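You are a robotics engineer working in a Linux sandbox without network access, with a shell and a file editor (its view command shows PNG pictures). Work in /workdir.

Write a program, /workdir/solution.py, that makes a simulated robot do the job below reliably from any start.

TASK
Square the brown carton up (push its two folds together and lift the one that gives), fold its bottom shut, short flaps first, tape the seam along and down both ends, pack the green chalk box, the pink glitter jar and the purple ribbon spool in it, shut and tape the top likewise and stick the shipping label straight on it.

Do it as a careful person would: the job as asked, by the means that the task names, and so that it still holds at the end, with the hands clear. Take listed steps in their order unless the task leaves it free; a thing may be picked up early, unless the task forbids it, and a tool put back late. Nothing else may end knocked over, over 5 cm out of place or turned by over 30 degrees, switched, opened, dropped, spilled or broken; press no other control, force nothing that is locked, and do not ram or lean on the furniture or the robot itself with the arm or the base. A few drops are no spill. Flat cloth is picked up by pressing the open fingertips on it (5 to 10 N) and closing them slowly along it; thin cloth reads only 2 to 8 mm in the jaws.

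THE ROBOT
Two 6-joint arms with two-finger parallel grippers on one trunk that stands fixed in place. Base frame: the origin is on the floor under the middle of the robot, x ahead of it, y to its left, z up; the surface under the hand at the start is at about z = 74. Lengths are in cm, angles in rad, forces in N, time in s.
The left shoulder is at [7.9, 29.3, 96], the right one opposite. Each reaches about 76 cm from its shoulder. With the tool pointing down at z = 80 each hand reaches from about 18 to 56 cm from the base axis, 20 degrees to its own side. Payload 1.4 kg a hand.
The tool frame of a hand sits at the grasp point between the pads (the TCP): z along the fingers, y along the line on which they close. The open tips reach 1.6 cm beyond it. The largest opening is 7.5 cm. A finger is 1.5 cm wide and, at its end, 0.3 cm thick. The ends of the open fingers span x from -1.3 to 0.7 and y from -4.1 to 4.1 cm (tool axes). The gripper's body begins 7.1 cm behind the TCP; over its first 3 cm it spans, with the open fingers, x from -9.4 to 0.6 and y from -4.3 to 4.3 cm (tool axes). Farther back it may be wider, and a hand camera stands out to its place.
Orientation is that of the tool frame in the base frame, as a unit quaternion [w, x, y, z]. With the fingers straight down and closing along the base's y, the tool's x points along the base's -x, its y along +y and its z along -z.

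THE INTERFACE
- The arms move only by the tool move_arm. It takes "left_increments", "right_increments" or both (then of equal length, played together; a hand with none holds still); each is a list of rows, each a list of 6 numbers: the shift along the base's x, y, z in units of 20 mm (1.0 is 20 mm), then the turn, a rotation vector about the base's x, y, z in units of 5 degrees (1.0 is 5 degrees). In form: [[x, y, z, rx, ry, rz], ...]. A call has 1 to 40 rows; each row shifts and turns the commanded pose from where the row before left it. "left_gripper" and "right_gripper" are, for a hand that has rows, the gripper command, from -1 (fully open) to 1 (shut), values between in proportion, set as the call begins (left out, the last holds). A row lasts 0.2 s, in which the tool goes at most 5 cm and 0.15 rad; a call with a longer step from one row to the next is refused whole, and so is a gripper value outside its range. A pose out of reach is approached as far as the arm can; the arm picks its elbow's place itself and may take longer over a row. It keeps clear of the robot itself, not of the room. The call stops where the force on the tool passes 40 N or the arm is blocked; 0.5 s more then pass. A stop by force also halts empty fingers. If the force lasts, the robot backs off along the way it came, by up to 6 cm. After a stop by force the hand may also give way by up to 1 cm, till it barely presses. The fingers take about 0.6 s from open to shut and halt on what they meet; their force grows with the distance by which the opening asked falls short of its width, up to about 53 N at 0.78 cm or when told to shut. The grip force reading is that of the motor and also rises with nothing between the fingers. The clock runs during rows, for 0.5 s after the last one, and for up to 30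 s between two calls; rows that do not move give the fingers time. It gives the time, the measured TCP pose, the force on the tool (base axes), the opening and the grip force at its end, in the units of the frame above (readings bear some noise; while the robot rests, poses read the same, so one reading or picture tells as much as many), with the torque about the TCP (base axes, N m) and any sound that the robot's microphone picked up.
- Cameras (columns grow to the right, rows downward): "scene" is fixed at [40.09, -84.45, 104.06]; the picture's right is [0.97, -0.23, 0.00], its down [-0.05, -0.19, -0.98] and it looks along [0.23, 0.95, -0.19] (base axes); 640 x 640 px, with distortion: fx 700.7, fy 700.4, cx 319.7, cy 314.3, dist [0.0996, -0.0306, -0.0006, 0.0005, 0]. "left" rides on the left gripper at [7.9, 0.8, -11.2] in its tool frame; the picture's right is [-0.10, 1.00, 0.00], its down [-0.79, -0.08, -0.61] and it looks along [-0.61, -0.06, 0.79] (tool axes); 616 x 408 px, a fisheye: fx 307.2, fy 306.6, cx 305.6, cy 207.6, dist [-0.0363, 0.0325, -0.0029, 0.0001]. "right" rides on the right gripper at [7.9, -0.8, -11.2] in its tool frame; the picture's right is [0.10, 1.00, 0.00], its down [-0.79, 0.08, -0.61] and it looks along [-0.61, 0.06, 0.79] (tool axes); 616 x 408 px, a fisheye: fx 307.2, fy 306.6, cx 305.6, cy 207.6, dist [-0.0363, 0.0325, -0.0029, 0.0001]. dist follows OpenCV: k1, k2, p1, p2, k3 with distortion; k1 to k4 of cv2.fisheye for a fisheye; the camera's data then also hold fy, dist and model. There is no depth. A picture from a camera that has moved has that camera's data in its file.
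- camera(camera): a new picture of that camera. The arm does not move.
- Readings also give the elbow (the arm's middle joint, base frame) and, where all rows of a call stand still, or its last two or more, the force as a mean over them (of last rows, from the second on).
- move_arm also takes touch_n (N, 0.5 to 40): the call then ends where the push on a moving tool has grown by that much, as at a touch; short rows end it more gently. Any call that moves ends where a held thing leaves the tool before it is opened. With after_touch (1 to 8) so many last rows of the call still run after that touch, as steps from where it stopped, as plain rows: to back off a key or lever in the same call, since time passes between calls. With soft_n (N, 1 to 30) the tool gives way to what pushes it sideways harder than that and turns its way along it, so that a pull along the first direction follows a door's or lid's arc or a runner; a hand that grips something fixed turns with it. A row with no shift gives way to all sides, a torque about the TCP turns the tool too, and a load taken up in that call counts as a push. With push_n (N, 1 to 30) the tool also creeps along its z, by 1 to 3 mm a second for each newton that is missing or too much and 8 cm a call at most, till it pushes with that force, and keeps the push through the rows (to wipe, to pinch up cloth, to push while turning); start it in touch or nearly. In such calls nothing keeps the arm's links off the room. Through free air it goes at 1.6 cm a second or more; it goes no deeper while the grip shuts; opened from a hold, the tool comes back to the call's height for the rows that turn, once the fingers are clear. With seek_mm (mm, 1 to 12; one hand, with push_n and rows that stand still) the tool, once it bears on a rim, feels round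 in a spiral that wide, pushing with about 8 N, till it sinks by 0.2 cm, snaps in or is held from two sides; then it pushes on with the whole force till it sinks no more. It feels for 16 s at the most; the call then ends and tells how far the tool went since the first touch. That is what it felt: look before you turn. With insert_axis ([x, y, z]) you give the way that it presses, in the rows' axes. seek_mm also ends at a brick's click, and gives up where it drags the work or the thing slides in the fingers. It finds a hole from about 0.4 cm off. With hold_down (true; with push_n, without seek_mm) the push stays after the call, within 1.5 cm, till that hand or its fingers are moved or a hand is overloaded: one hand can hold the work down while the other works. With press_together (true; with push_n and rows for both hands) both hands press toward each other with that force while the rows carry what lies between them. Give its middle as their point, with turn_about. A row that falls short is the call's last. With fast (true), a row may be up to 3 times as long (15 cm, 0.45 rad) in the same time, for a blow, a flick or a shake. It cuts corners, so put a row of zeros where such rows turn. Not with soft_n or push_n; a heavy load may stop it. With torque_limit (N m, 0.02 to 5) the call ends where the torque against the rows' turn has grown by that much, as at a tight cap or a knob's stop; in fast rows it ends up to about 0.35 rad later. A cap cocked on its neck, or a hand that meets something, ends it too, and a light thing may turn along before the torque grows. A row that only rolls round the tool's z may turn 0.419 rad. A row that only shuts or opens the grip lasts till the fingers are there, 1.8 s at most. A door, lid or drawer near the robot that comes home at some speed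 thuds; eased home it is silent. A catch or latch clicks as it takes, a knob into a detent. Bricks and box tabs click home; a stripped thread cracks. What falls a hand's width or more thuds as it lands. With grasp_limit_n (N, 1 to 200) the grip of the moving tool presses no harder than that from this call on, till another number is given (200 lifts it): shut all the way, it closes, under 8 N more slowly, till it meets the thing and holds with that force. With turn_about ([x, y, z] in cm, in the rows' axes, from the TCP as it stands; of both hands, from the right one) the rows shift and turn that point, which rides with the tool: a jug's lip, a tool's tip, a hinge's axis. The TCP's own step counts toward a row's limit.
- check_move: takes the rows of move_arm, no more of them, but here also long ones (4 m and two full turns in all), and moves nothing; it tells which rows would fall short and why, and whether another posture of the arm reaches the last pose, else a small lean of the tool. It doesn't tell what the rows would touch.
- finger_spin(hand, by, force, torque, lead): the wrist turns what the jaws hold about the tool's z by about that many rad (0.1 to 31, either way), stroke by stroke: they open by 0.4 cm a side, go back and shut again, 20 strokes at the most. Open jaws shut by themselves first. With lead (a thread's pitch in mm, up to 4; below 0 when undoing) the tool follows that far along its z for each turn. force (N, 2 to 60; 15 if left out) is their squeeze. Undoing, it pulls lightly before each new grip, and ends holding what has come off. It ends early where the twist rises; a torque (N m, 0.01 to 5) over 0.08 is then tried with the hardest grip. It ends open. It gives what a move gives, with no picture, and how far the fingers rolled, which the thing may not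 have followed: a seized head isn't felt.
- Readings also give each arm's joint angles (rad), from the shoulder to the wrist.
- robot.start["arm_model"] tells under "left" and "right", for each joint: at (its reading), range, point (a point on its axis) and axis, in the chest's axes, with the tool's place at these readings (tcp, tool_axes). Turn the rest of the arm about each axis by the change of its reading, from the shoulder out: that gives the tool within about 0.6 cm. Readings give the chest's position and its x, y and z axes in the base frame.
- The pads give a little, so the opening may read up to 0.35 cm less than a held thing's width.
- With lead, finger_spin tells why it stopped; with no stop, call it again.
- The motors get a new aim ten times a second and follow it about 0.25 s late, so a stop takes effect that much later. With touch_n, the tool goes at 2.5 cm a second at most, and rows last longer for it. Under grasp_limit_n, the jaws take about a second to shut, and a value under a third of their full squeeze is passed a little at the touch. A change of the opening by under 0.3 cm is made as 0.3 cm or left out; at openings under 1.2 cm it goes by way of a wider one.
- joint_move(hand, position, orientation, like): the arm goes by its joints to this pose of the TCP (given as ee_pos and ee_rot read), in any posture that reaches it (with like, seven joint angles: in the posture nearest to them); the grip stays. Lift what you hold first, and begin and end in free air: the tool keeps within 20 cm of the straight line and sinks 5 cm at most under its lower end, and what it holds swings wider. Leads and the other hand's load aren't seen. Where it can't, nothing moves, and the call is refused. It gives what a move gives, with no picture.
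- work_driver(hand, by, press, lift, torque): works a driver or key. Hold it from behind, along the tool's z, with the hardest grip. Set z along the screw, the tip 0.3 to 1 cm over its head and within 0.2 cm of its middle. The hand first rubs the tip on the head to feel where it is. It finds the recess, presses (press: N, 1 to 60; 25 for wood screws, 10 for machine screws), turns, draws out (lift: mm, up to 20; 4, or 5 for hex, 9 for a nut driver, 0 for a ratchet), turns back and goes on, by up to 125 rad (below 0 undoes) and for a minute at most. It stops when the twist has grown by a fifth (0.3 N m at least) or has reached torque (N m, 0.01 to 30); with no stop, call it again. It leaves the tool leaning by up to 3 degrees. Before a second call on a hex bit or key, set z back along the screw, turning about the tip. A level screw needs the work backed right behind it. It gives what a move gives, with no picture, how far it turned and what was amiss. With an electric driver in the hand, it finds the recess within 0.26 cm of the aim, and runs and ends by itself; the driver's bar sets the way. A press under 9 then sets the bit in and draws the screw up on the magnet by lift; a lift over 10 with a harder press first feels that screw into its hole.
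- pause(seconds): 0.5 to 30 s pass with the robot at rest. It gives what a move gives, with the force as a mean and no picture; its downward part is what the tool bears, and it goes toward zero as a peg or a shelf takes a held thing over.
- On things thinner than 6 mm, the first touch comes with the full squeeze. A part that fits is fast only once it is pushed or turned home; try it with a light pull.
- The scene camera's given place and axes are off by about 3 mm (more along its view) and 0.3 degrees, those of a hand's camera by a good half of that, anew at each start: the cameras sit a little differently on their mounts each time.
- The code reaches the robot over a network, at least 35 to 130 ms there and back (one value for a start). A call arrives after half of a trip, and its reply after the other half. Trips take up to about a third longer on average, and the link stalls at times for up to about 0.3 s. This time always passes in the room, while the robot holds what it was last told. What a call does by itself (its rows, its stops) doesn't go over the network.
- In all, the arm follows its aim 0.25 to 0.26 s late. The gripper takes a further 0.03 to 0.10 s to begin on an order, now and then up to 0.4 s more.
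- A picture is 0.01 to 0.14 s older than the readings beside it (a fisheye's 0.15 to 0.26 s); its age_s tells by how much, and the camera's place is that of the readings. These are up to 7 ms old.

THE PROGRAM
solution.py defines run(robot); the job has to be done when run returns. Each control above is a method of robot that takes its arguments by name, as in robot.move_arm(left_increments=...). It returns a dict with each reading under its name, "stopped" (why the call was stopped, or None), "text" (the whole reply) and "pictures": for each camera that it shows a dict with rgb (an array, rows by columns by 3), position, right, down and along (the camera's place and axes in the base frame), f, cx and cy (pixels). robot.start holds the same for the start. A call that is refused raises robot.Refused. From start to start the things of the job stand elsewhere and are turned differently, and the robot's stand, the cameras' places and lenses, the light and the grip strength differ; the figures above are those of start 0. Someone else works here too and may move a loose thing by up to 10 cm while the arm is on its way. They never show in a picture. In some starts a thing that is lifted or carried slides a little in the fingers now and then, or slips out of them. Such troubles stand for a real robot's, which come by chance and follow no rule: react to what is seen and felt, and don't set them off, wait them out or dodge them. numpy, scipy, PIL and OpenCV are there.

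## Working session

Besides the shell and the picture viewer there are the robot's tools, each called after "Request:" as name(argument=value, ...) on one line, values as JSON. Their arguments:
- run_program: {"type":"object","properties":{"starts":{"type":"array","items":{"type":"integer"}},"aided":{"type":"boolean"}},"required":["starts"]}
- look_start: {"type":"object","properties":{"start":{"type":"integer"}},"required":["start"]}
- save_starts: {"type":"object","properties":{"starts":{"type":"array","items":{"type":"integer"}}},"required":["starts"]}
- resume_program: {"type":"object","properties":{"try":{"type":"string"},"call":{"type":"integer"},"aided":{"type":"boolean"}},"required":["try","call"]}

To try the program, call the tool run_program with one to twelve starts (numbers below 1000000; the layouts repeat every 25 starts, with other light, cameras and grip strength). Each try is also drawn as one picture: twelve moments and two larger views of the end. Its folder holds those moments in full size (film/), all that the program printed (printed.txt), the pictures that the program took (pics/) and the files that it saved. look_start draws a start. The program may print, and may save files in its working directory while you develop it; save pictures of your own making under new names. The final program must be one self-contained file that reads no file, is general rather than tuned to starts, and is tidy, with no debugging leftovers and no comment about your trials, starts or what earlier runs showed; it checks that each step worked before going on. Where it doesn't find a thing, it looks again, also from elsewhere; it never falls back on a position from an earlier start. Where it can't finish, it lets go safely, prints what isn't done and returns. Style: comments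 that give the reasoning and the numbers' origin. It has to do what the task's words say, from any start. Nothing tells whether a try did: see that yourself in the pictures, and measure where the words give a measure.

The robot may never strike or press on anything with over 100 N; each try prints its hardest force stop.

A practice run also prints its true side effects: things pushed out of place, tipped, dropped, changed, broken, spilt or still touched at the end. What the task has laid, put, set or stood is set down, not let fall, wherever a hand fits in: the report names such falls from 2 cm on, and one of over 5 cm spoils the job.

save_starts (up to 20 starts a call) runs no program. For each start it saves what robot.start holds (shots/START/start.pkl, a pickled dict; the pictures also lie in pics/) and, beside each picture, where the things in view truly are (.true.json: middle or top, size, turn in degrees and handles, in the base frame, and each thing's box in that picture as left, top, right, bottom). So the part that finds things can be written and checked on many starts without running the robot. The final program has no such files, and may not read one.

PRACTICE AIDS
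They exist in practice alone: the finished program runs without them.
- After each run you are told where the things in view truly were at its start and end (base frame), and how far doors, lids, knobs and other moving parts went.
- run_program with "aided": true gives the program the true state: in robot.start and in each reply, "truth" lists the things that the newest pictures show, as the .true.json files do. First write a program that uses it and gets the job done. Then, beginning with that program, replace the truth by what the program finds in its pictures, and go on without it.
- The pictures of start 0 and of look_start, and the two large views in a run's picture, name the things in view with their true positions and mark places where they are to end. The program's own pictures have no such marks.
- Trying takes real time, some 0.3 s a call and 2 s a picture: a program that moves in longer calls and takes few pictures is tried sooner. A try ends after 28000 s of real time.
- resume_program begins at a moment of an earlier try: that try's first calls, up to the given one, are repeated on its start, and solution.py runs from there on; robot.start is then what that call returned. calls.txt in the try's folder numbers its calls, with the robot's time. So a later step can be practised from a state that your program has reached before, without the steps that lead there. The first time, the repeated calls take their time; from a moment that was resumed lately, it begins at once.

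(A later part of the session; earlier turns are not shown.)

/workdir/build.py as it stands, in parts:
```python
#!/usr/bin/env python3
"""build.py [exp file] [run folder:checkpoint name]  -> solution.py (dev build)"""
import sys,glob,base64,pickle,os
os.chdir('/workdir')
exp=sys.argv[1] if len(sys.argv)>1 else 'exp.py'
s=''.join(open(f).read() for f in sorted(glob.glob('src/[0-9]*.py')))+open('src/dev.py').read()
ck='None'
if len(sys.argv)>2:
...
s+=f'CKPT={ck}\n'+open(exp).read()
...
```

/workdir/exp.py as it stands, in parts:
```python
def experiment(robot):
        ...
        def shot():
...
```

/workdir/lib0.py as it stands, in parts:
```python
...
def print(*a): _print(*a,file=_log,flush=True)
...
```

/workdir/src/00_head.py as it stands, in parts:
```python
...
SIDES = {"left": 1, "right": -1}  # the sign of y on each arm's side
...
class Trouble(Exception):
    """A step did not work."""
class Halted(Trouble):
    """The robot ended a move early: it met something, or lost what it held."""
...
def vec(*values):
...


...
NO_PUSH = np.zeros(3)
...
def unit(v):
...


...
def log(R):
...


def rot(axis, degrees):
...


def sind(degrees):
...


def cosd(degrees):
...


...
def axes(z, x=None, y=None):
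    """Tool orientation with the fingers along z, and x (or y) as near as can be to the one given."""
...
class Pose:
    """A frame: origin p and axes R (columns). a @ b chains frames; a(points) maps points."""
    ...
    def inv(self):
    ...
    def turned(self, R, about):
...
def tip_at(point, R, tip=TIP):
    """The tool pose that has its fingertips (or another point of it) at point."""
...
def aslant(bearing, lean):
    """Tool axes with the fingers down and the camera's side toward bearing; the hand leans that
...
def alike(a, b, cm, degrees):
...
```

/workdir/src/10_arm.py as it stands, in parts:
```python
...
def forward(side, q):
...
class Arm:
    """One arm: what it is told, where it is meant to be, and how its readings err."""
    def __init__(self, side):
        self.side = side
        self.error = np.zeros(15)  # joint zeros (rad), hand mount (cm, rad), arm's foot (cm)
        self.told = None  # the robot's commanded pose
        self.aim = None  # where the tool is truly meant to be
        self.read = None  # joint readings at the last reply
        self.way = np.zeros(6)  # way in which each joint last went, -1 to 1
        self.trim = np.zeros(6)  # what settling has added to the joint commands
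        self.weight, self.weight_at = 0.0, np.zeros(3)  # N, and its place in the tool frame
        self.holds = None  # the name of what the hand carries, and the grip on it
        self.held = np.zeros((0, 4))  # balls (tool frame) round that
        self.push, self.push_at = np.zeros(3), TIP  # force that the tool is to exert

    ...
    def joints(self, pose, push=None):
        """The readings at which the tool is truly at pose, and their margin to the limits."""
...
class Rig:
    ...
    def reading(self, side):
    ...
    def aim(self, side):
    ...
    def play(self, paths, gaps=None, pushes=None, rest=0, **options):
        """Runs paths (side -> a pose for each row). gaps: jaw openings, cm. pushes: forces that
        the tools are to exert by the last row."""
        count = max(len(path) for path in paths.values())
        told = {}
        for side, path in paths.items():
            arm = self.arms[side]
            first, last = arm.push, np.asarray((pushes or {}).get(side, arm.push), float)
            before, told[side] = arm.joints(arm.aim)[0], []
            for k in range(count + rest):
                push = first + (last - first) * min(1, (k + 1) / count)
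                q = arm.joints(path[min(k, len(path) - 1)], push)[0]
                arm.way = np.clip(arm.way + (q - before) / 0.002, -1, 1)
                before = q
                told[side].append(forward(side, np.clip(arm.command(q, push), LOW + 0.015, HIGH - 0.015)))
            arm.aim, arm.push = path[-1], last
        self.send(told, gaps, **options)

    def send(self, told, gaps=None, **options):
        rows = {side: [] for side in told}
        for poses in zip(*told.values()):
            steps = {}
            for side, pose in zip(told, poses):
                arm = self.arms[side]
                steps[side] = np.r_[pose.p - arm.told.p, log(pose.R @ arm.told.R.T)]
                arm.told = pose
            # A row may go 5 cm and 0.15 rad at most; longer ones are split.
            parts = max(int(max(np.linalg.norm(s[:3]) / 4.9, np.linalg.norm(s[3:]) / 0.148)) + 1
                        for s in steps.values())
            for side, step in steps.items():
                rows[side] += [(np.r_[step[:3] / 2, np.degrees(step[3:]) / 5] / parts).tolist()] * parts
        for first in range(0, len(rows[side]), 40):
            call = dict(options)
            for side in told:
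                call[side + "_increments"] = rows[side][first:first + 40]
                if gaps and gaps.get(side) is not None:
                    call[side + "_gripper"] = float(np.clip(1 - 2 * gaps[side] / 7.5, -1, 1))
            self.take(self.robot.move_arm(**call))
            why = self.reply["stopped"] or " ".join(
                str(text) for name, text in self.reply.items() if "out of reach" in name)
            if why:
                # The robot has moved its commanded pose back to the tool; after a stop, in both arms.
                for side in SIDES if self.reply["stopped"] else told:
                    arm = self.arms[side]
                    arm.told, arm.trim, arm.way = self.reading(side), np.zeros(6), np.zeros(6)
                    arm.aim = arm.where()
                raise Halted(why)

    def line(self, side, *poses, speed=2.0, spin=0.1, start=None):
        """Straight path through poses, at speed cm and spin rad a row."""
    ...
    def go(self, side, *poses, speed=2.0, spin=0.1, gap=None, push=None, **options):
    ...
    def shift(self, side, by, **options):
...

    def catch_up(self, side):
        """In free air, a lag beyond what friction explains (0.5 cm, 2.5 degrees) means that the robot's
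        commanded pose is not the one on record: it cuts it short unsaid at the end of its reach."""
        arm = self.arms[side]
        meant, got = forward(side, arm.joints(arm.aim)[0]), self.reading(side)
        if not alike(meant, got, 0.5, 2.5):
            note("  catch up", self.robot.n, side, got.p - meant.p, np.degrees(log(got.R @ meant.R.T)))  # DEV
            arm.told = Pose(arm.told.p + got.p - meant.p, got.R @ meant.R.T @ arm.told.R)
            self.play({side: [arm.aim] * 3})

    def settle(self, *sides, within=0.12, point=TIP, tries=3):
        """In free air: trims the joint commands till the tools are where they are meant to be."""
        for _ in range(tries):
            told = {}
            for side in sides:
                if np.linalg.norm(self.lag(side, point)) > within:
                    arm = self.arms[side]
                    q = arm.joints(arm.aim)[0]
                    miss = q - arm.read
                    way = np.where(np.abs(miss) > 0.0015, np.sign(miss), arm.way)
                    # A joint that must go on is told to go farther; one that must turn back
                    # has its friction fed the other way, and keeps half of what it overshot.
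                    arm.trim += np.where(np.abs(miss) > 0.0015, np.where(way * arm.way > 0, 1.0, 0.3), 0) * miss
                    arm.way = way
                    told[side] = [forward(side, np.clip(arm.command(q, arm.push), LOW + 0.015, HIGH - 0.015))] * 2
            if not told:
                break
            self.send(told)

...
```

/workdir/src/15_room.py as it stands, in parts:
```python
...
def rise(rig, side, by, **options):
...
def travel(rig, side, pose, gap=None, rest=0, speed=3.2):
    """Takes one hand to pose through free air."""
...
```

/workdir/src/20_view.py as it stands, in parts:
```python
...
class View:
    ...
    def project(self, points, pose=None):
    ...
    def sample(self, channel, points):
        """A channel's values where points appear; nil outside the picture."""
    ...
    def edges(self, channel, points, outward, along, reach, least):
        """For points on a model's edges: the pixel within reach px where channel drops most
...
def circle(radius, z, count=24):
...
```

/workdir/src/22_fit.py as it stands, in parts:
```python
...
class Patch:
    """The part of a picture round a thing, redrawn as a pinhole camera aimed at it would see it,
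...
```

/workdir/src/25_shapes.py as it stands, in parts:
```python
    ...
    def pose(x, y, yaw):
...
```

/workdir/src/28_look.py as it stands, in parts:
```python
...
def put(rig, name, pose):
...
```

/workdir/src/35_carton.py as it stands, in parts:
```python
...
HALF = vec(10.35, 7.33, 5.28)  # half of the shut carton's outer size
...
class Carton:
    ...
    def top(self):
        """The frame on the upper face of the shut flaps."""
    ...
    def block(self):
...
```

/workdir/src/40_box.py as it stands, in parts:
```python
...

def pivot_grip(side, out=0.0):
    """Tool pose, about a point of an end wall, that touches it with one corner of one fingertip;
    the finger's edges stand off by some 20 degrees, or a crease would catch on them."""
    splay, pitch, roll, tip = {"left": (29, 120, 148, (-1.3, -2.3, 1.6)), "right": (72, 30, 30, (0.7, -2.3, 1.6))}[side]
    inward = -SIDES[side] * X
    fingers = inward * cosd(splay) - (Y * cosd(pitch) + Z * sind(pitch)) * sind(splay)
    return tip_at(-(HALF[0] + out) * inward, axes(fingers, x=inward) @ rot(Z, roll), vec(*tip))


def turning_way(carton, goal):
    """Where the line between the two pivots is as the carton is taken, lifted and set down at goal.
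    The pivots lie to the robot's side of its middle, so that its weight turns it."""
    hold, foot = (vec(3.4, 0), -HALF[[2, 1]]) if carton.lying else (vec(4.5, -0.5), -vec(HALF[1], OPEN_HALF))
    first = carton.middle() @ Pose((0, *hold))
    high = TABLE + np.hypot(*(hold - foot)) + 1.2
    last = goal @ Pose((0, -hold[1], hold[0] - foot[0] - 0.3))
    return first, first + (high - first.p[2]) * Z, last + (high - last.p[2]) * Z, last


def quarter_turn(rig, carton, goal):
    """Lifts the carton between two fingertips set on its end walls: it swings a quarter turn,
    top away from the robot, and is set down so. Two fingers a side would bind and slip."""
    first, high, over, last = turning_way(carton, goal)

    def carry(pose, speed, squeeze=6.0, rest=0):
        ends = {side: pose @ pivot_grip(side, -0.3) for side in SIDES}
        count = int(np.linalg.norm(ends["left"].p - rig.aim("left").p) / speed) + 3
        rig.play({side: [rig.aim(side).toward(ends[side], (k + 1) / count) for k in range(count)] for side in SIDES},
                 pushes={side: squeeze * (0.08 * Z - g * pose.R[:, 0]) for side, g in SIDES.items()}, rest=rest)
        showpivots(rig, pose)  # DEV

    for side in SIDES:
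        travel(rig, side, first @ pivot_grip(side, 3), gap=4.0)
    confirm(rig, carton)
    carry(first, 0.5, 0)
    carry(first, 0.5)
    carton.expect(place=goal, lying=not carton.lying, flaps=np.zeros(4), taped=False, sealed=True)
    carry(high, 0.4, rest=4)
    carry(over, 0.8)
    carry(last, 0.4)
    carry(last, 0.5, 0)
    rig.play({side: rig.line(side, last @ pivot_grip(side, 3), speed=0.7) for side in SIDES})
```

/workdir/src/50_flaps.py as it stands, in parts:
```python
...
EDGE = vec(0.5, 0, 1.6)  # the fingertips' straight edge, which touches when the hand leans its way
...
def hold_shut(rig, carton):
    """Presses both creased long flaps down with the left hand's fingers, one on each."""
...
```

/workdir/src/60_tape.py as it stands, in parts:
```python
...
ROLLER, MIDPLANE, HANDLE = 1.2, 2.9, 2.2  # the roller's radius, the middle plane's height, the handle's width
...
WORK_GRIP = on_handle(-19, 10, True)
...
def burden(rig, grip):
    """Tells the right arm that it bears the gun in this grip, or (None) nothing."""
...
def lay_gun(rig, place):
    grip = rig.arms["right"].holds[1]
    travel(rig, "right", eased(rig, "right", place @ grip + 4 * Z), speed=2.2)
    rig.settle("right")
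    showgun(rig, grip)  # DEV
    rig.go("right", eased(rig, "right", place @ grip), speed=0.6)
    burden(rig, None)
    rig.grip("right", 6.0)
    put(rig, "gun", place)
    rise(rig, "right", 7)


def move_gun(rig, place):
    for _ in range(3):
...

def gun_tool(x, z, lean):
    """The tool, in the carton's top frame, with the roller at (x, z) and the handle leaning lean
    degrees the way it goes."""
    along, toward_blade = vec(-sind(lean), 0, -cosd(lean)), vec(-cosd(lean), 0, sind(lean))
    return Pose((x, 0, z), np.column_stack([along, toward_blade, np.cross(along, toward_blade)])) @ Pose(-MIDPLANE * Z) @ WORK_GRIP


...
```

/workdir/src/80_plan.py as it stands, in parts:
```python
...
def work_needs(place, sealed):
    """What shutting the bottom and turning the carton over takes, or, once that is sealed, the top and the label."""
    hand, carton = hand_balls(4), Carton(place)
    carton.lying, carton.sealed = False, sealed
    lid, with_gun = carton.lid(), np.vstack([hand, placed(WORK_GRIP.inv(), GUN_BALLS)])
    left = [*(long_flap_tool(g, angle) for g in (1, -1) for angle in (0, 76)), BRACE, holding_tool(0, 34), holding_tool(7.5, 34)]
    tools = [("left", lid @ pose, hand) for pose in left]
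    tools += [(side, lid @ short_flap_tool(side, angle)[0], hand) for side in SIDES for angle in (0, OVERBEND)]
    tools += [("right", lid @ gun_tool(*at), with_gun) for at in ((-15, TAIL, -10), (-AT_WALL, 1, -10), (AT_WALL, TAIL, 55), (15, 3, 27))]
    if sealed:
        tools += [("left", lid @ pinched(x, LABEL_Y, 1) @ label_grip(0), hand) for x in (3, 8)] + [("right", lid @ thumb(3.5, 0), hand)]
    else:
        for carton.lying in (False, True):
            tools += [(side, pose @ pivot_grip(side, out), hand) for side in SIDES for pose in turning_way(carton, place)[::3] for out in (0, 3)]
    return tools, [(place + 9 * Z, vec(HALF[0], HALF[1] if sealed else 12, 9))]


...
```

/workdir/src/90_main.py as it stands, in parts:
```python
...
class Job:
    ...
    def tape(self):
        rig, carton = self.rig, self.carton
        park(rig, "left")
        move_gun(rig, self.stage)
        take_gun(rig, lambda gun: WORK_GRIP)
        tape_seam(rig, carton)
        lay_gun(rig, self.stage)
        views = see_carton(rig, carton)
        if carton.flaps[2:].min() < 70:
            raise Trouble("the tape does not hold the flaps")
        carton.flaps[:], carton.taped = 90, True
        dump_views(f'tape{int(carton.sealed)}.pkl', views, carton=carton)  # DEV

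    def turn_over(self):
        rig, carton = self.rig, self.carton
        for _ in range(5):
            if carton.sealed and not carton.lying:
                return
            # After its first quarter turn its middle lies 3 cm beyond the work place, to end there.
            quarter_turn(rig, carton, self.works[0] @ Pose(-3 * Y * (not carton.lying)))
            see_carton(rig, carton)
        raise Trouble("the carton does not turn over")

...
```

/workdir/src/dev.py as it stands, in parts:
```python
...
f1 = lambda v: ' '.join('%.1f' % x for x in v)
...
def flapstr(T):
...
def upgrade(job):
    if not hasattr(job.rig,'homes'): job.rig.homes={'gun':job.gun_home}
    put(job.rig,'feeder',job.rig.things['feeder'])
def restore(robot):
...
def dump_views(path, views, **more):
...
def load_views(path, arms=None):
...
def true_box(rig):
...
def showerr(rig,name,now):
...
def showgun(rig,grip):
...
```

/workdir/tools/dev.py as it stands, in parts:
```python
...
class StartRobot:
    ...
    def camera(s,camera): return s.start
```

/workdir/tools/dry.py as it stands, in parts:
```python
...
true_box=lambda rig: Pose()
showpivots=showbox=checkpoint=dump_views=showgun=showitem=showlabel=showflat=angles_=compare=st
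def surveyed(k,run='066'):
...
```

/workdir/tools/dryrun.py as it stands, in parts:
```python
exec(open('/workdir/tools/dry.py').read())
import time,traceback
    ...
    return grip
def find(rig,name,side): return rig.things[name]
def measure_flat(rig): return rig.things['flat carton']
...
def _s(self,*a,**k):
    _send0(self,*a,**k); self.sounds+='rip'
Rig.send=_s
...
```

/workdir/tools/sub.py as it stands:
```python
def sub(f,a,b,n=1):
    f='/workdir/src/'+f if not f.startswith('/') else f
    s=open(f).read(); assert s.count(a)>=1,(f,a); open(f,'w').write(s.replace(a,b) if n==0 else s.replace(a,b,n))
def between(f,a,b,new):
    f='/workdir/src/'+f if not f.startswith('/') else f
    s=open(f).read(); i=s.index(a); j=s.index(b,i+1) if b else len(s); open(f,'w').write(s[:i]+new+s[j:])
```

```bash
cd /workdir; ls runs/*/tape[01].pkl | tr '\n' ' '; cat > /tmp/v3.py <<'EOF'
exec(open('/workdir/tools/dev.py').read())
rows=[]
for f in sys.argv[1:]:
    V,M=load_views('/workdir/runs/'+f); c=M['carton']; row=[]
    for v in V[:3]:
        p=Patch(v,c.top().p-3*Z,14); row.append(cv2.resize(cv2.remap(v.rgb,p.source,None,cv2.INTER_LINEAR),(330,330)))
    rows.append(np.hstack(row))
cv2.imwrite('/workdir/view/a.png',np.vstack(rows)[...,::-1])
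EOF
rm -f view/a.png; python3 /tmp/v3.py 082_start8/tape0.pkl 082_start13/tape1.pkl $(cd runs; ls 088*/tape0.pkl | head -1)
```

```text
runs/068_start8/tape0.pkl runs/073_start8/tape0.pkl runs/077_start8/tape0.pkl runs/079_start16/tape0.pkl runs/079_start8/tape0.pkl runs/082_start13/tape0.pkl runs/082_start13/tape1.pkl runs/082_start16/tape0.pkl runs/082_start8/tape0.pkl runs/082_start8/tape1.pkl runs/088_start100/tape0.pkl runs/088_start104/tape0.pkl runs/088_start106/tape0.pkl runs/088_start107/tape0.pkl runs/088_start110/tape0.pkl 
```

View /workdir/view/a.png

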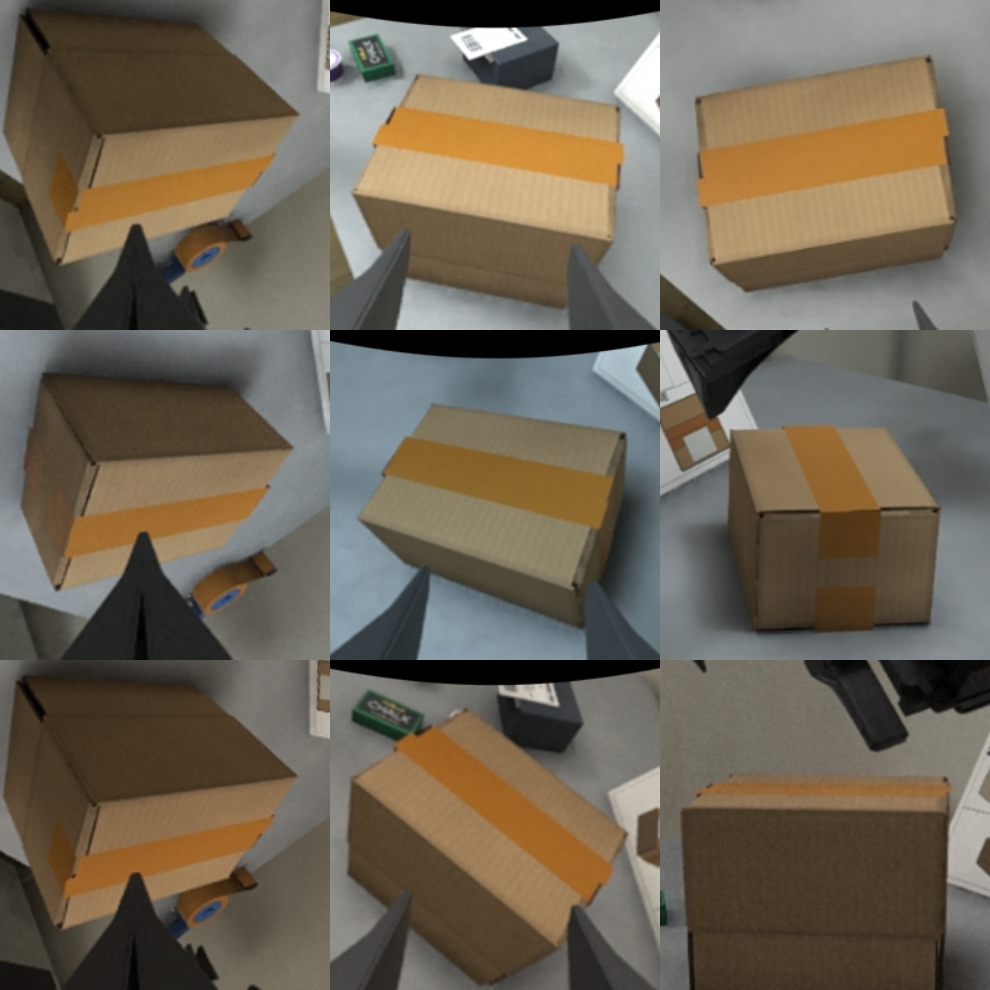

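```bash
cd /workdir; cat > /tmp/v4.py <<'EOF'
exec(open('/workdir/tools/dev.py').read())
rows=[]
for f in sys.argv[1:]:
    V,M=load_views('/workdir/runs/'+f); c=M['carton']; top=c.top(); row=[]
    for g in (-1,0,1):
        n=top.R@(vec(g,0,0) if g else Z)
        u,y=np.meshgrid(np.arange(0,10.5,0.1) if g else np.arange(-10.35,10.35,0.1),np.arange(-7.3,7.3,0.1))
        if g<0: u=u[:,::-1]
        P=top(np.stack([g*HALF[0]+0*u,y,-u] if g else [u,y,0*u],2).reshape(-1,3))
        v=max(V,key=lambda v:unit(v.pose.p-P.mean(0))@n*v.sample(1.0-v.hidden,P[::50]).mean()); cs=unit(v.pose.p-P.mean(0))@n
        im=np.stack([v.sample(v.rgb[...,k].astype(float),P) for k in range(3)],1).reshape(*u.shape,3)*(cs>0.05)
        im=np.clip(im*140/(im[...,1].mean()+1),0,255).astype(np.uint8); row+= [im,np.zeros((im.shape[0],3,3),np.uint8)]
    im=np.hstack(row); cv2.putText(im,f[:12]+f[-5],(110,12),0,0.4,(0,0,0)); rows.append(im)
if len(rows)%2: rows.append(0*rows[0])
cv2.imwrite('/workdir/view/a.png',np.vstack([np.hstack(rows[i:i+2]) for i in range(0,len(rows),2)])[...,::-1])
EOF
rm -f view/a.png; python3 /tmp/v4.py $(cd runs; ls 082*/tape?.pkl 088*/tape0.pkl)
```

```text
(no output)
```

View /workdir/view/a.png

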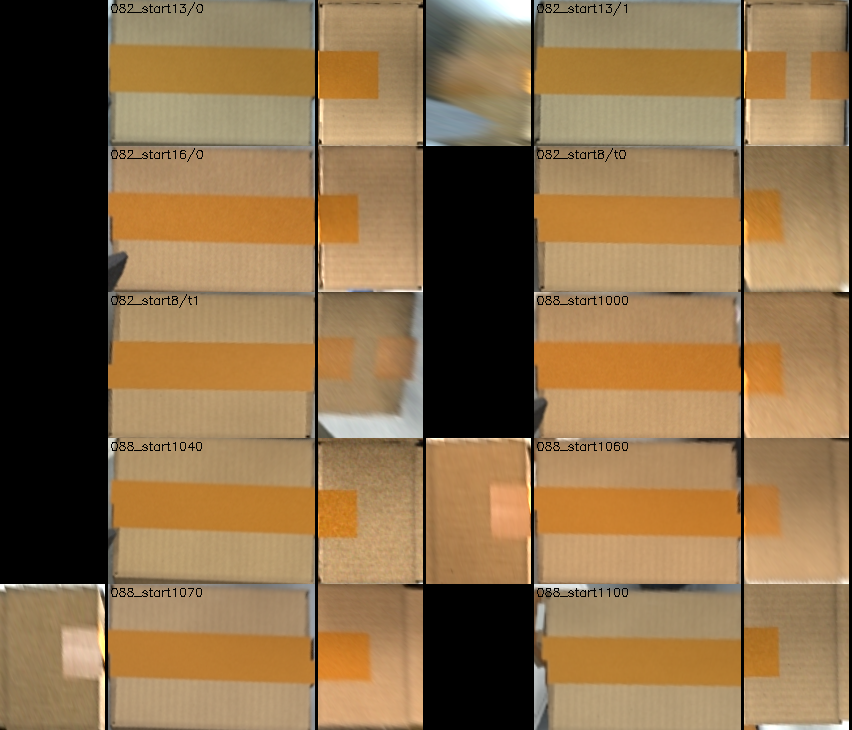

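```bash
cd /workdir; cat > /tmp/e7.py <<'EOF'
exec(open('/workdir/tools/sub.py').read())
between('10_arm.py','''    def catch_up(self, side):''','''    def settle(self''','''    def catch_up(self, side):
        """After a stop or at the end of its reach the robot changes its commanded pose and does not say
        to what. In free air that shows as a lag beyond what friction explains, and the record is made good."""
        arm = self.arms[side]
        meant, got = forward(side, arm.joints(arm.aim)[0]), self.reading(side)
        if not (alike(meant, got, 1.5, 5) if arm.sure else alike(meant, got, 0.5, 2.5)):
            note("  catch up", self.robot.n, side, arm.sure, got.p - meant.p, np.degrees(log(got.R @ meant.R.T)))  # DEV
            arm.told = Pose(arm.told.p + got.p - meant.p, got.R @ meant.R.T @ arm.told.R)
            self.play({side: [arm.aim] * 3})
        arm.sure = True

''')
sub('10_arm.py','''        self.told = None  # the robot's commanded pose
''','''        self.told, self.sure = None, True  # the robot's commanded pose, and whether it is known for certain
''')
sub('10_arm.py','''                    arm.aim = arm.where()
                raise Halted(why)''','''                    arm.aim, arm.sure = arm.where(), False
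                raise Halted(why)''')
sub('10_arm.py','''                q = arm.joints(path[min(k, len(path) - 1)], push)[0]
''','''                q, margin = arm.joints(path[min(k, len(path) - 1)], push)
                arm.sure &= margin > 0
''')
sub('dev.py',"    put(job.rig,'feeder'","    for a in job.rig.arms.values(): a.sure=getattr(a,'sure',True)\n    put(job.rig,'feeder'")
between('60_tape.py','def gun_tool(',None,'''def measure_grip(rig):
    """How the gun truly sits in the working grip, from the rims of its roll and core in the hand's camera."""
    def grip(dx, dy, dz, pitch):
        return WORK_GRIP.turned(rot(Y, pitch), WORK_GRIP.p) + (dx, dy, dz)

    def misses(numbers):
        return ((view.project((tool @ grip(*numbers).inv())(points)) - pixels) * normals).sum(1)

    view, tool, ring, numbers = rig.look("right"), rig.where("right"), circle(1, 0, 90), np.zeros(4)
    warmth = view.chroma[..., 0] - view.chroma[..., 1]
    for reach in (30, 15, 8, 4):
        gun, found = tool @ grip(*numbers).inv(), []
        for radius, channel in ((5.5, warmth), (3.75, -warmth)):
            rim = radius * ring + (-10.5, 6.2, 5.3)
            pixels, normals, sharp = view.edges(channel, gun(rim), ring @ gun.R.T, np.cross(Z, ring) @ gun.R.T, reach, 0.1)
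            found.append((rim[sharp], pixels[sharp], normals[sharp]))
        points, pixels, normals = map(np.concatenate, zip(*found))
        if len(points) < 30:
            raise Trouble("the gun is not in the hand as it should be")
        numbers = least_squares(lambda numbers: np.r_[misses(numbers), numbers * (0, 5, 3, 0.1)], numbers, loss="soft_l1").x
    numbers[1:] -= (numbers[1], 0.2, 2)  # what a gun that sits true reads, by the dark seam round its core
    note("  grip", numbers, len(points), np.median(np.abs(misses(numbers))))  # DEV
    burden(rig, grip(*numbers))
    if not alike(grip(*numbers), WORK_GRIP, 1.5, 6):
        raise Trouble("the gun has slid in the fingers")
    return grip(*numbers)


def gun_tool(x, z, lean, grip=WORK_GRIP):
    """The tool, in the carton's top frame, with the roller at (x, z) and the handle leaning lean
    degrees the way it goes."""
    along, toward_blade = vec(-sind(lean), 0, -cosd(lean)), vec(-cosd(lean), 0, sind(lean))
    return Pose((x, 0, z), np.column_stack([along, toward_blade, np.cross(along, toward_blade)])) @ Pose(-MIDPLANE * Z) @ grip


AT_WALL = HALF[0] + ROLLER
TAIL = -4.1  # where the strip ends on each end wall: short of the other seam's strip
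BRACE = tip_at(vec(6, -5.6, 0), aslant(-60, 68), EDGE)  # beside the gun's way, on the far flap


def tape_seam(rig, carton):
    """Rolls one strip up the right end, along the seam and down the left end, where the blade cuts
    it. The left hand holds the flaps down, then the carton against the roller's push. Once the tape
    sticks the strip is finished come what may, as breaking off would tear it."""
    top, arm = carton.top(), rig.arms["right"]

    def roll(x, z, lean, ahead, down, rest=0):
        held = vec(0, 0, rig.arms["left"].push[2]) - 0.6 * ahead * top.R[:, 0]
        rig.play({"right": rig.line("right", top @ gun_tool(x, z, lean, grip), speed=0.5, spin=0.05), "left": [rig.aim("left")]},
                 pushes={"right": top.R @ vec(ahead, 0, -down), "left": held}, rest=rest)
        at = top.inv()(rig.where("right")(arm.push_at))
        note(f'#{rig.robot.n}', f1((x, z, lean, ahead, down)), 'at', f1(at), 'box', f1((top.inv() @ true_box(rig)).p[:2]), rig.reply.get('heard', ''), flapstr(rig.robot.truth)[10:24])  # DEV
        return at

    def lay(x, z, lean, ahead, down, rest=0):
        """The tape sticks only under some 3 N, and then it is heard to rip off the roll; else press harder."""
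        rig.sounds = ""
        for harder in (1, 1.2, 1.4):
            at = roll(x, z, lean, harder * ahead, harder * down, rest)
            if "snap" in rig.sounds:
                raise Trouble("the tape has torn")
            if "rip" in rig.sounds:
                break
            rest = 2
        return at

    travel(rig, "right", top @ gun_tool(-15, TAIL, -10), speed=2.2, rest=2)
    grip = measure_grip(rig)
    hold_shut(rig, carton)
    roll(-AT_WALL - 0.9, TAIL, -10, 0, 0)
    rig.settle("right", point=arm.push_at)
    showgun(rig, grip)  # DEV
    roll(-AT_WALL, TAIL, -10, 0, 0)
    lay(-AT_WALL, TAIL, -10, 5, 0, rest=2)
    x, _, z = lay(-AT_WALL, -1.4, -10, 5, 0)
    # Over the edge the roller springs forward, 1.2 cm for each newton; it goes on from where it has got to.
    for z in np.arange(max(z + 0.4, -0.8), 3, 0.4):
        if x > -9.0:  # the long flaps begin 0.7 cm short of the wall
            break
        x = roll(-AT_WALL + max(0, z - 0.4), z, -10, 2.8, 0)[0]
    arm.aim, arm.push = top @ gun_tool(x, ROLLER, -10, grip), -5 * Z
    lay(-4, ROLLER, -10, 0.3, 5.5)
    carton.flaps[:] = 90
    rig.play({"left": [rig.aim("left")] * 2}, pushes={"left": NO_PUSH})
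    rig.go("left", rig.aim("left") + (3 * Z + 2 * top.R[:, 0]), speed=1)
    rig.go("left", top @ BRACE + 3 * Z, top @ BRACE + 1.5 * Z, gap=0)
    rig.go("left", top @ BRACE, speed=0.5)
    rig.play({"left": [top @ BRACE] * 3}, pushes={"left": -9.5 * Z})
    lay(2, ROLLER, 20, 0.3, 5.5)
    z = lay(8.5, ROLLER, 55, 0.3, 5.5)[2]
    for x in np.arange(9.2, 14.5, 0.5):
        if z < 0:
            break
        z = roll(x, ROLLER, 55, 0.3, 4.5)[2]
    roll(AT_WALL, -1.5, 55, -3, 0.5)
    roll(AT_WALL, -1.6, 55, -5, 0)
    lay(AT_WALL, TAIL, 55, -5, 0)
    # Raising the handle by some 20 degrees brings the blade onto the tape.
    for lean in (27, 18, 10):
        roll(AT_WALL, TAIL, lean, -3.5, 0)
        if "snap" in rig.sounds:
            break
    roll(AT_WALL, TAIL, lean, 0, 0)
    roll(AT_WALL + 3, TAIL, 27, 0, 0)
    rig.go("right", top @ gun_tool(AT_WALL + 4, 3, 27, grip), speed=1)
    rig.play({"left": [rig.aim("left")] * 2}, pushes={"left": NO_PUSH})
    rig.shift("left", 5 * Z)
    rig.room["carton"] = carton.block()


def shows(views, face, spots, beside):
    """The share of the spots on a face of the carton (a frame, z outward) that look unlike the bare card
    beside each, by the best of the views that face it; None if none does."""
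    shares = []
    for view in views:
        points = face(np.stack([spots, *beside]))
        clear = view.sample(1.0 - view.hidden, points.reshape(-1, 3)).reshape(points.shape[:2]).min(0) > 0.9
        if unit(view.pose.p - face.p) @ face.R[:, 2] > 0.3 and clear.mean() > 0.8:
            looks = np.array([[view.sample(channel, row[clear]) for channel in (np.log(view.light), *view.chroma.transpose(2, 0, 1))] for row in points])
            # Tape and label differ from card by 0.3 and more in these logarithms, card from card by under 0.1.
            shares.append(np.mean(np.linalg.norm(looks[0] - looks[1:], axis=1).min(0) > 0.15))
    return max(shares, default=None)


def check_tape(views, carton):
    """The strip must lie on both flaps all along, and run 3 cm down the ends, as far as these are in view."""
    top = carton.top()
    faces = [(top, np.arange(-9, 9.1, 1))] + [(top @ Pose(g * HALF[0] * X, rot(Y, 90 * g)), g * np.arange(1, 3.1, 0.4)) for g in (1, -1)]
    for face, xs in faces:
        spots = np.array([(x, y, 0) for x in xs for y in (-0.8, 0.8)])
        share = shows(views, face, spots, [spots * (1, 0, 0) + y * Y for y in (-5, 5)])
        note("  tape", share)  # DEV
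        if share is not None and share < 0.8:
            raise Trouble("the tape does not cover the seam and both ends")
''')
between('90_main.py','''        if carton.flaps[2:].min() < 70:''','''    def turn_over''','''        dump_views(f'tape{int(carton.sealed)}.pkl', views, carton=carton)  # DEV
        if carton.flaps[2:].min() < 70:
            raise Trouble("the tape does not hold the flaps")
        check_tape(views, carton)
        carton.flaps[:], carton.taped = 90, True

''')
sub('60_tape.py','''    put(rig, "gun", place)
    rise(rig, "right", 7)
''','''    put(rig, "gun", place)
    showerr(rig, "gun", place)  # DEV
    rise(rig, "right", 7)
    showerr(rig, "gun", place)  # DEV
''')
# pivot grips
between('40_box.py','def pivot_grip(','def turning_way(','''def pivot_grip(side, lying, out=0.0):
    """Tool pose, about a point of an end wall, that touches it with one corner of one fingertip;
    the finger's edges stand off by some 20 degrees, or a crease would catch on them."""
    splay, pitch, roll, tip = ((72, 30, 30, (0.7, -2.3, 1.6)) if side == "right" else
                               (29, 120, 148, (-1.3, -2.3, 1.6)) if lying else (29, 90, 212, (-1.3, 2.3, 1.6)))
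    inward = -SIDES[side] * X
    fingers = inward * cosd(splay) - (Y * cosd(pitch) + Z * sind(pitch)) * sind(splay)
    return tip_at(-(HALF[0] + out) * inward, axes(fingers, x=inward) @ rot(Z, roll), vec(*tip))


''')
sub('40_box.py','pivot_grip(side, -0.3)','pivot_grip(side, lying, -0.3)')
sub('40_box.py','pivot_grip(side, 3)','pivot_grip(side, lying, 3)',0)
sub('40_box.py','''    first, high, over, last = turning_way(carton, goal)
''','''    (first, high, over, last), lying = turning_way(carton, goal), carton.lying
''')
sub('40_box.py','lying=not carton.lying','lying=not lying')
sub('80_plan.py','pivot_grip(side, out)','pivot_grip(side, carton.lying, out)')
EOF
python3 /tmp/e7.py; cp tools/exp_all.py exp.py; ./build.py; cat > /tmp/v5.py <<'EOF'
exec(open('/workdir/tools/dev.py').read())
out=[]; note=lambda *a: out.append(a[1] if a[1] is None else round(a[1],2))
for f in sorted(glob.glob('/workdir/runs/08*/tape?.pkl')):
    V,M=load_views(f); out.clear()
    try: check_tape(V,M['carton'])
    except Trouble: out.append('FAIL')
    c=M['carton']; c.place=c.place@Pose(3.2*Y); s=np.array([(x,y,0) for x in np.arange(-9,9.1,1) for y in (0.3,0.8)])
    print(f[14:],out,'bare',shows(V,c.top(),s,[s*(1,0,0)+y*Y for y in (3,-9)]))
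class R:
    def __init__(s,v,t): s.v=v; s.t=t; s.arms={'right':Arm('right')}
    def look(s,n): return s.v
    def where(s,n): return s.t
note=lambda *a: print(*a)
for k in range(4):
    V,M=load_views(f'/workdir/runs/092_start110/gun{k}.pkl')
    for v,(tool,t) in zip(V,M['T']):
        try: measure_grip(R(v,tool))
        except Trouble as e: print(e)
EOF
python3 /tmp/v5.py
```

```text
082_start13/tape0.pkl [np.float64(1.0), np.float64(1.0), None] bare 0.0
082_start13/tape1.pkl [np.float64(1.0), np.float64(1.0), None] bare 0.0
082_start16/tape0.pkl [np.float64(1.0), np.float64(1.0), None] bare 0.0
082_start8/tape0.pkl [np.float64(1.0), np.float64(1.0), None] bare 0.0
082_start8/tape1.pkl [np.float64(1.0), np.float64(1.0), None] bare 0.0
088_start100/tape0.pkl [np.float64(1.0), np.float64(1.0), None] bare 0.0
088_start104/tape0.pkl [np.float64(1.0), np.float64(1.0), None] bare 0.0
088_start106/tape0.pkl [np.float64(1.0), np.float64(1.0), None] bare 0.0
088_start107/tape0.pkl [np.float64(1.0), np.float64(1.0), None] bare 0.0
088_start110/tape0.pkl [np.float64(1.0), np.float64(1.0), None] bare 0.05263157894736842
  grip [ 0.3  0.  -0.5 -2.5] 83 2.9718607757379294
  grip [0.3 0.  0.  1. ] 90 3.3967730035546904
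  grip [ 3.   0.   5.8 61.2] 46 7.601153735916213
the gun has slid in the fingers
  grip [ 1.1  0.  -0.  -0.4] 99 4.094976550337179
  grip [ 0.1  0.  -0.6 -8.1] 83 2.948745213171166
the gun has slid in the fingers
  grip [ 0.1  0.  -0.3 -6.5] 85 2.9326759715872672
the gun has slid in the fingers
  grip [-0.9  0.  -0.   3.1] 69 2.0631901918246482
  grip [-0.9  0.   0.7  7.3] 76 2.334726161768663
the gun has slid in the fingers
```

```bash
cd /workdir; cat > /tmp/e8.py <<'EOF'
exec(open('/workdir/tools/sub.py').read())
between('60_tape.py','''    for reach in (30, 15, 8, 4):''','''def gun_tool(''','''    for reach in (35, 15, 7, 4):
        gun, found = tool @ grip(*numbers).inv(), []
        # Glare may bleach the roll, so its blue core leads.
        for radius, channel in [(3.75, -warmth)] + [(5.5, warmth)] * (reach < 10):
            rim = radius * ring + (-10.5, 6.2, 5.3)
            pixels, normals, sharp = view.edges(channel, gun(rim), ring @ gun.R.T, np.cross(Z, ring) @ gun.R.T, reach, 0.1)
            found.append((rim[sharp], pixels[sharp], normals[sharp]))
        points, pixels, normals = map(np.concatenate, zip(*found))
        if len(points) < 15:
            raise Trouble("the gun is not in the hand as it should be")
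        numbers = least_squares(lambda numbers: np.r_[misses(numbers), reach * numbers * (0, 1, 1, 0.03)], numbers, loss="soft_l1").x
    note("  grip", numbers, len(points), np.median(np.abs(misses(numbers))))  # DEV
    numbers[1:] -= (numbers[1], 0.1, 1.5)  # what a gun that sits true reads, by the dark seam round its core
    burden(rig, grip(*numbers))
    if not alike(grip(*numbers), WORK_GRIP, 1.6, 7):
        raise Trouble("the gun has slid in the fingers")
    return grip(*numbers)


''')
EOF
python3 /tmp/e8.py; ./build.py; python3 /tmp/v5.py | tail -12; LAST=12 python3 tools/dryrun.py 088_start107:5 2>&1 | grep -v "^--\|grip" | cut -c1-130 | head -30
```

```text
088_start107/tape0.pkl [np.float64(1.0), np.float64(1.0), None] bare 0.0
088_start110/tape0.pkl [np.float64(1.0), np.float64(1.0), None] bare 0.05263157894736842
  grip [ 0.3  0.1 -0.3 -0.5] 83 0.36005263630646156
  grip [0.3 0.2 0.2 2.9] 90 0.38841092889308837
  grip [ 1.1  0.1 -0.3 -1.1] 93 0.3951356028508876
  grip [1.1 0.2 0.2 1.6] 99 0.3550532935925129
  grip [ 0.1  0.2 -0.4 -6. ] 83 0.28795982045277224
the gun has slid in the fingers
  grip [ 0.1  0.2 -0.1 -4.5] 85 0.4314813450598396
  grip [-0.9  0.1  0.2  5. ] 69 0.369552265218153
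  grip [-0.9  0.2  0.9  9.2] 76 0.3166537533602916
the gun has slid in the fingers
== 088_start107:5
Traceback (most recent call last):
  File "/workdir/tools/dryrun.py", line 36, in <module>
    STEPS[i][1](job)
    ~~~~~~~~~~~^^^^^
  File "/workdir/src/90_main.py", line 79, in tape
    tape_seam(rig, carton)
    ~~~~~~~~~^^^^^^^^^^^^^
  File "/workdir/src/60_tape.py", line 145, in tape_seam
    warmth = view.chroma[..., 0] - view.chroma[..., 1]
             ^^^^^^^^^^^
AttributeError: 'NoneType' object has no attribute 'chroma'
```

```bash
cd /workdir; python3 - <<'EOF'
exec(open('/workdir/tools/sub.py').read())
sub('60_tape.py','(numbers[1], 0.1, 1.5)','(numbers[1], 0, 1.2)')
sub('/workdir/tools/dryrun.py','def find(rig','measure_grip=lambda rig: WORK_GRIP\ndef check_tape(*a): pass\ndef find(rig')
sub('/workdir/tools/dry.py','showpivots=showbox','showerr=showpivots=showbox')
sub('/workdir/tools/dryrun.py',"self.sounds+='rip'","self.sounds+='rip'+'snap'*('lay' not in [f.name for f in traceback.extract_stack()])")
EOF
./build.py; LAST=12 python3 tools/dryrun.py 088_start107:5 2>&1 | grep -v "^--\|grip" | cut -c1-130 | head -30
```

```text
== 088_start107:5
  moves chalk box left [36. 32.  0.] [36. 34.  0.] 3
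  dry#151 fold_short:44  l m=0.86 arm=-0.2 r m=0.79 arm=0.4
  dry#152 fold_short:44  l m=1.00 arm=-2.7 r m=0.86 arm=-1.1
  dry#153 fold_short:44  l m=0.93 arm=-2.7 r m=0.93 arm=-1.8
  dry#154 fold_short:59  l m=0.96 arm=-1.4 r m=0.88 arm=-2.5
  dry#155 fold_short:60  l m=0.89 arm=-0.5 r m=0.64 arm=-2.1
  dry#211 roll:126  r m=0.47 arm=-0.3
  dry#212 roll:126  r m=0.47 arm=-0.2 l m=0.42 arm=-0.3
  dry#213 roll:126  r m=0.48 arm=-0.0 l m=0.42 arm=-0.1
  dry#214 roll:126  r m=0.49 arm=0.3 l m=0.42 arm=0.1
  dry#215 roll:126  r m=0.49 arm=0.5 l m=0.42 arm=0.3
  dry#224 roll:126  l e=[0.0, -0.07, -0.05, -0.11]
  dry#225 roll:126  l e=[0.0, -0.07, -0.05, -0.11]
  dry#242 take_label:40  l m=0.27 feeder=-6.4 label=-3.7
time 12 rows 2392
```

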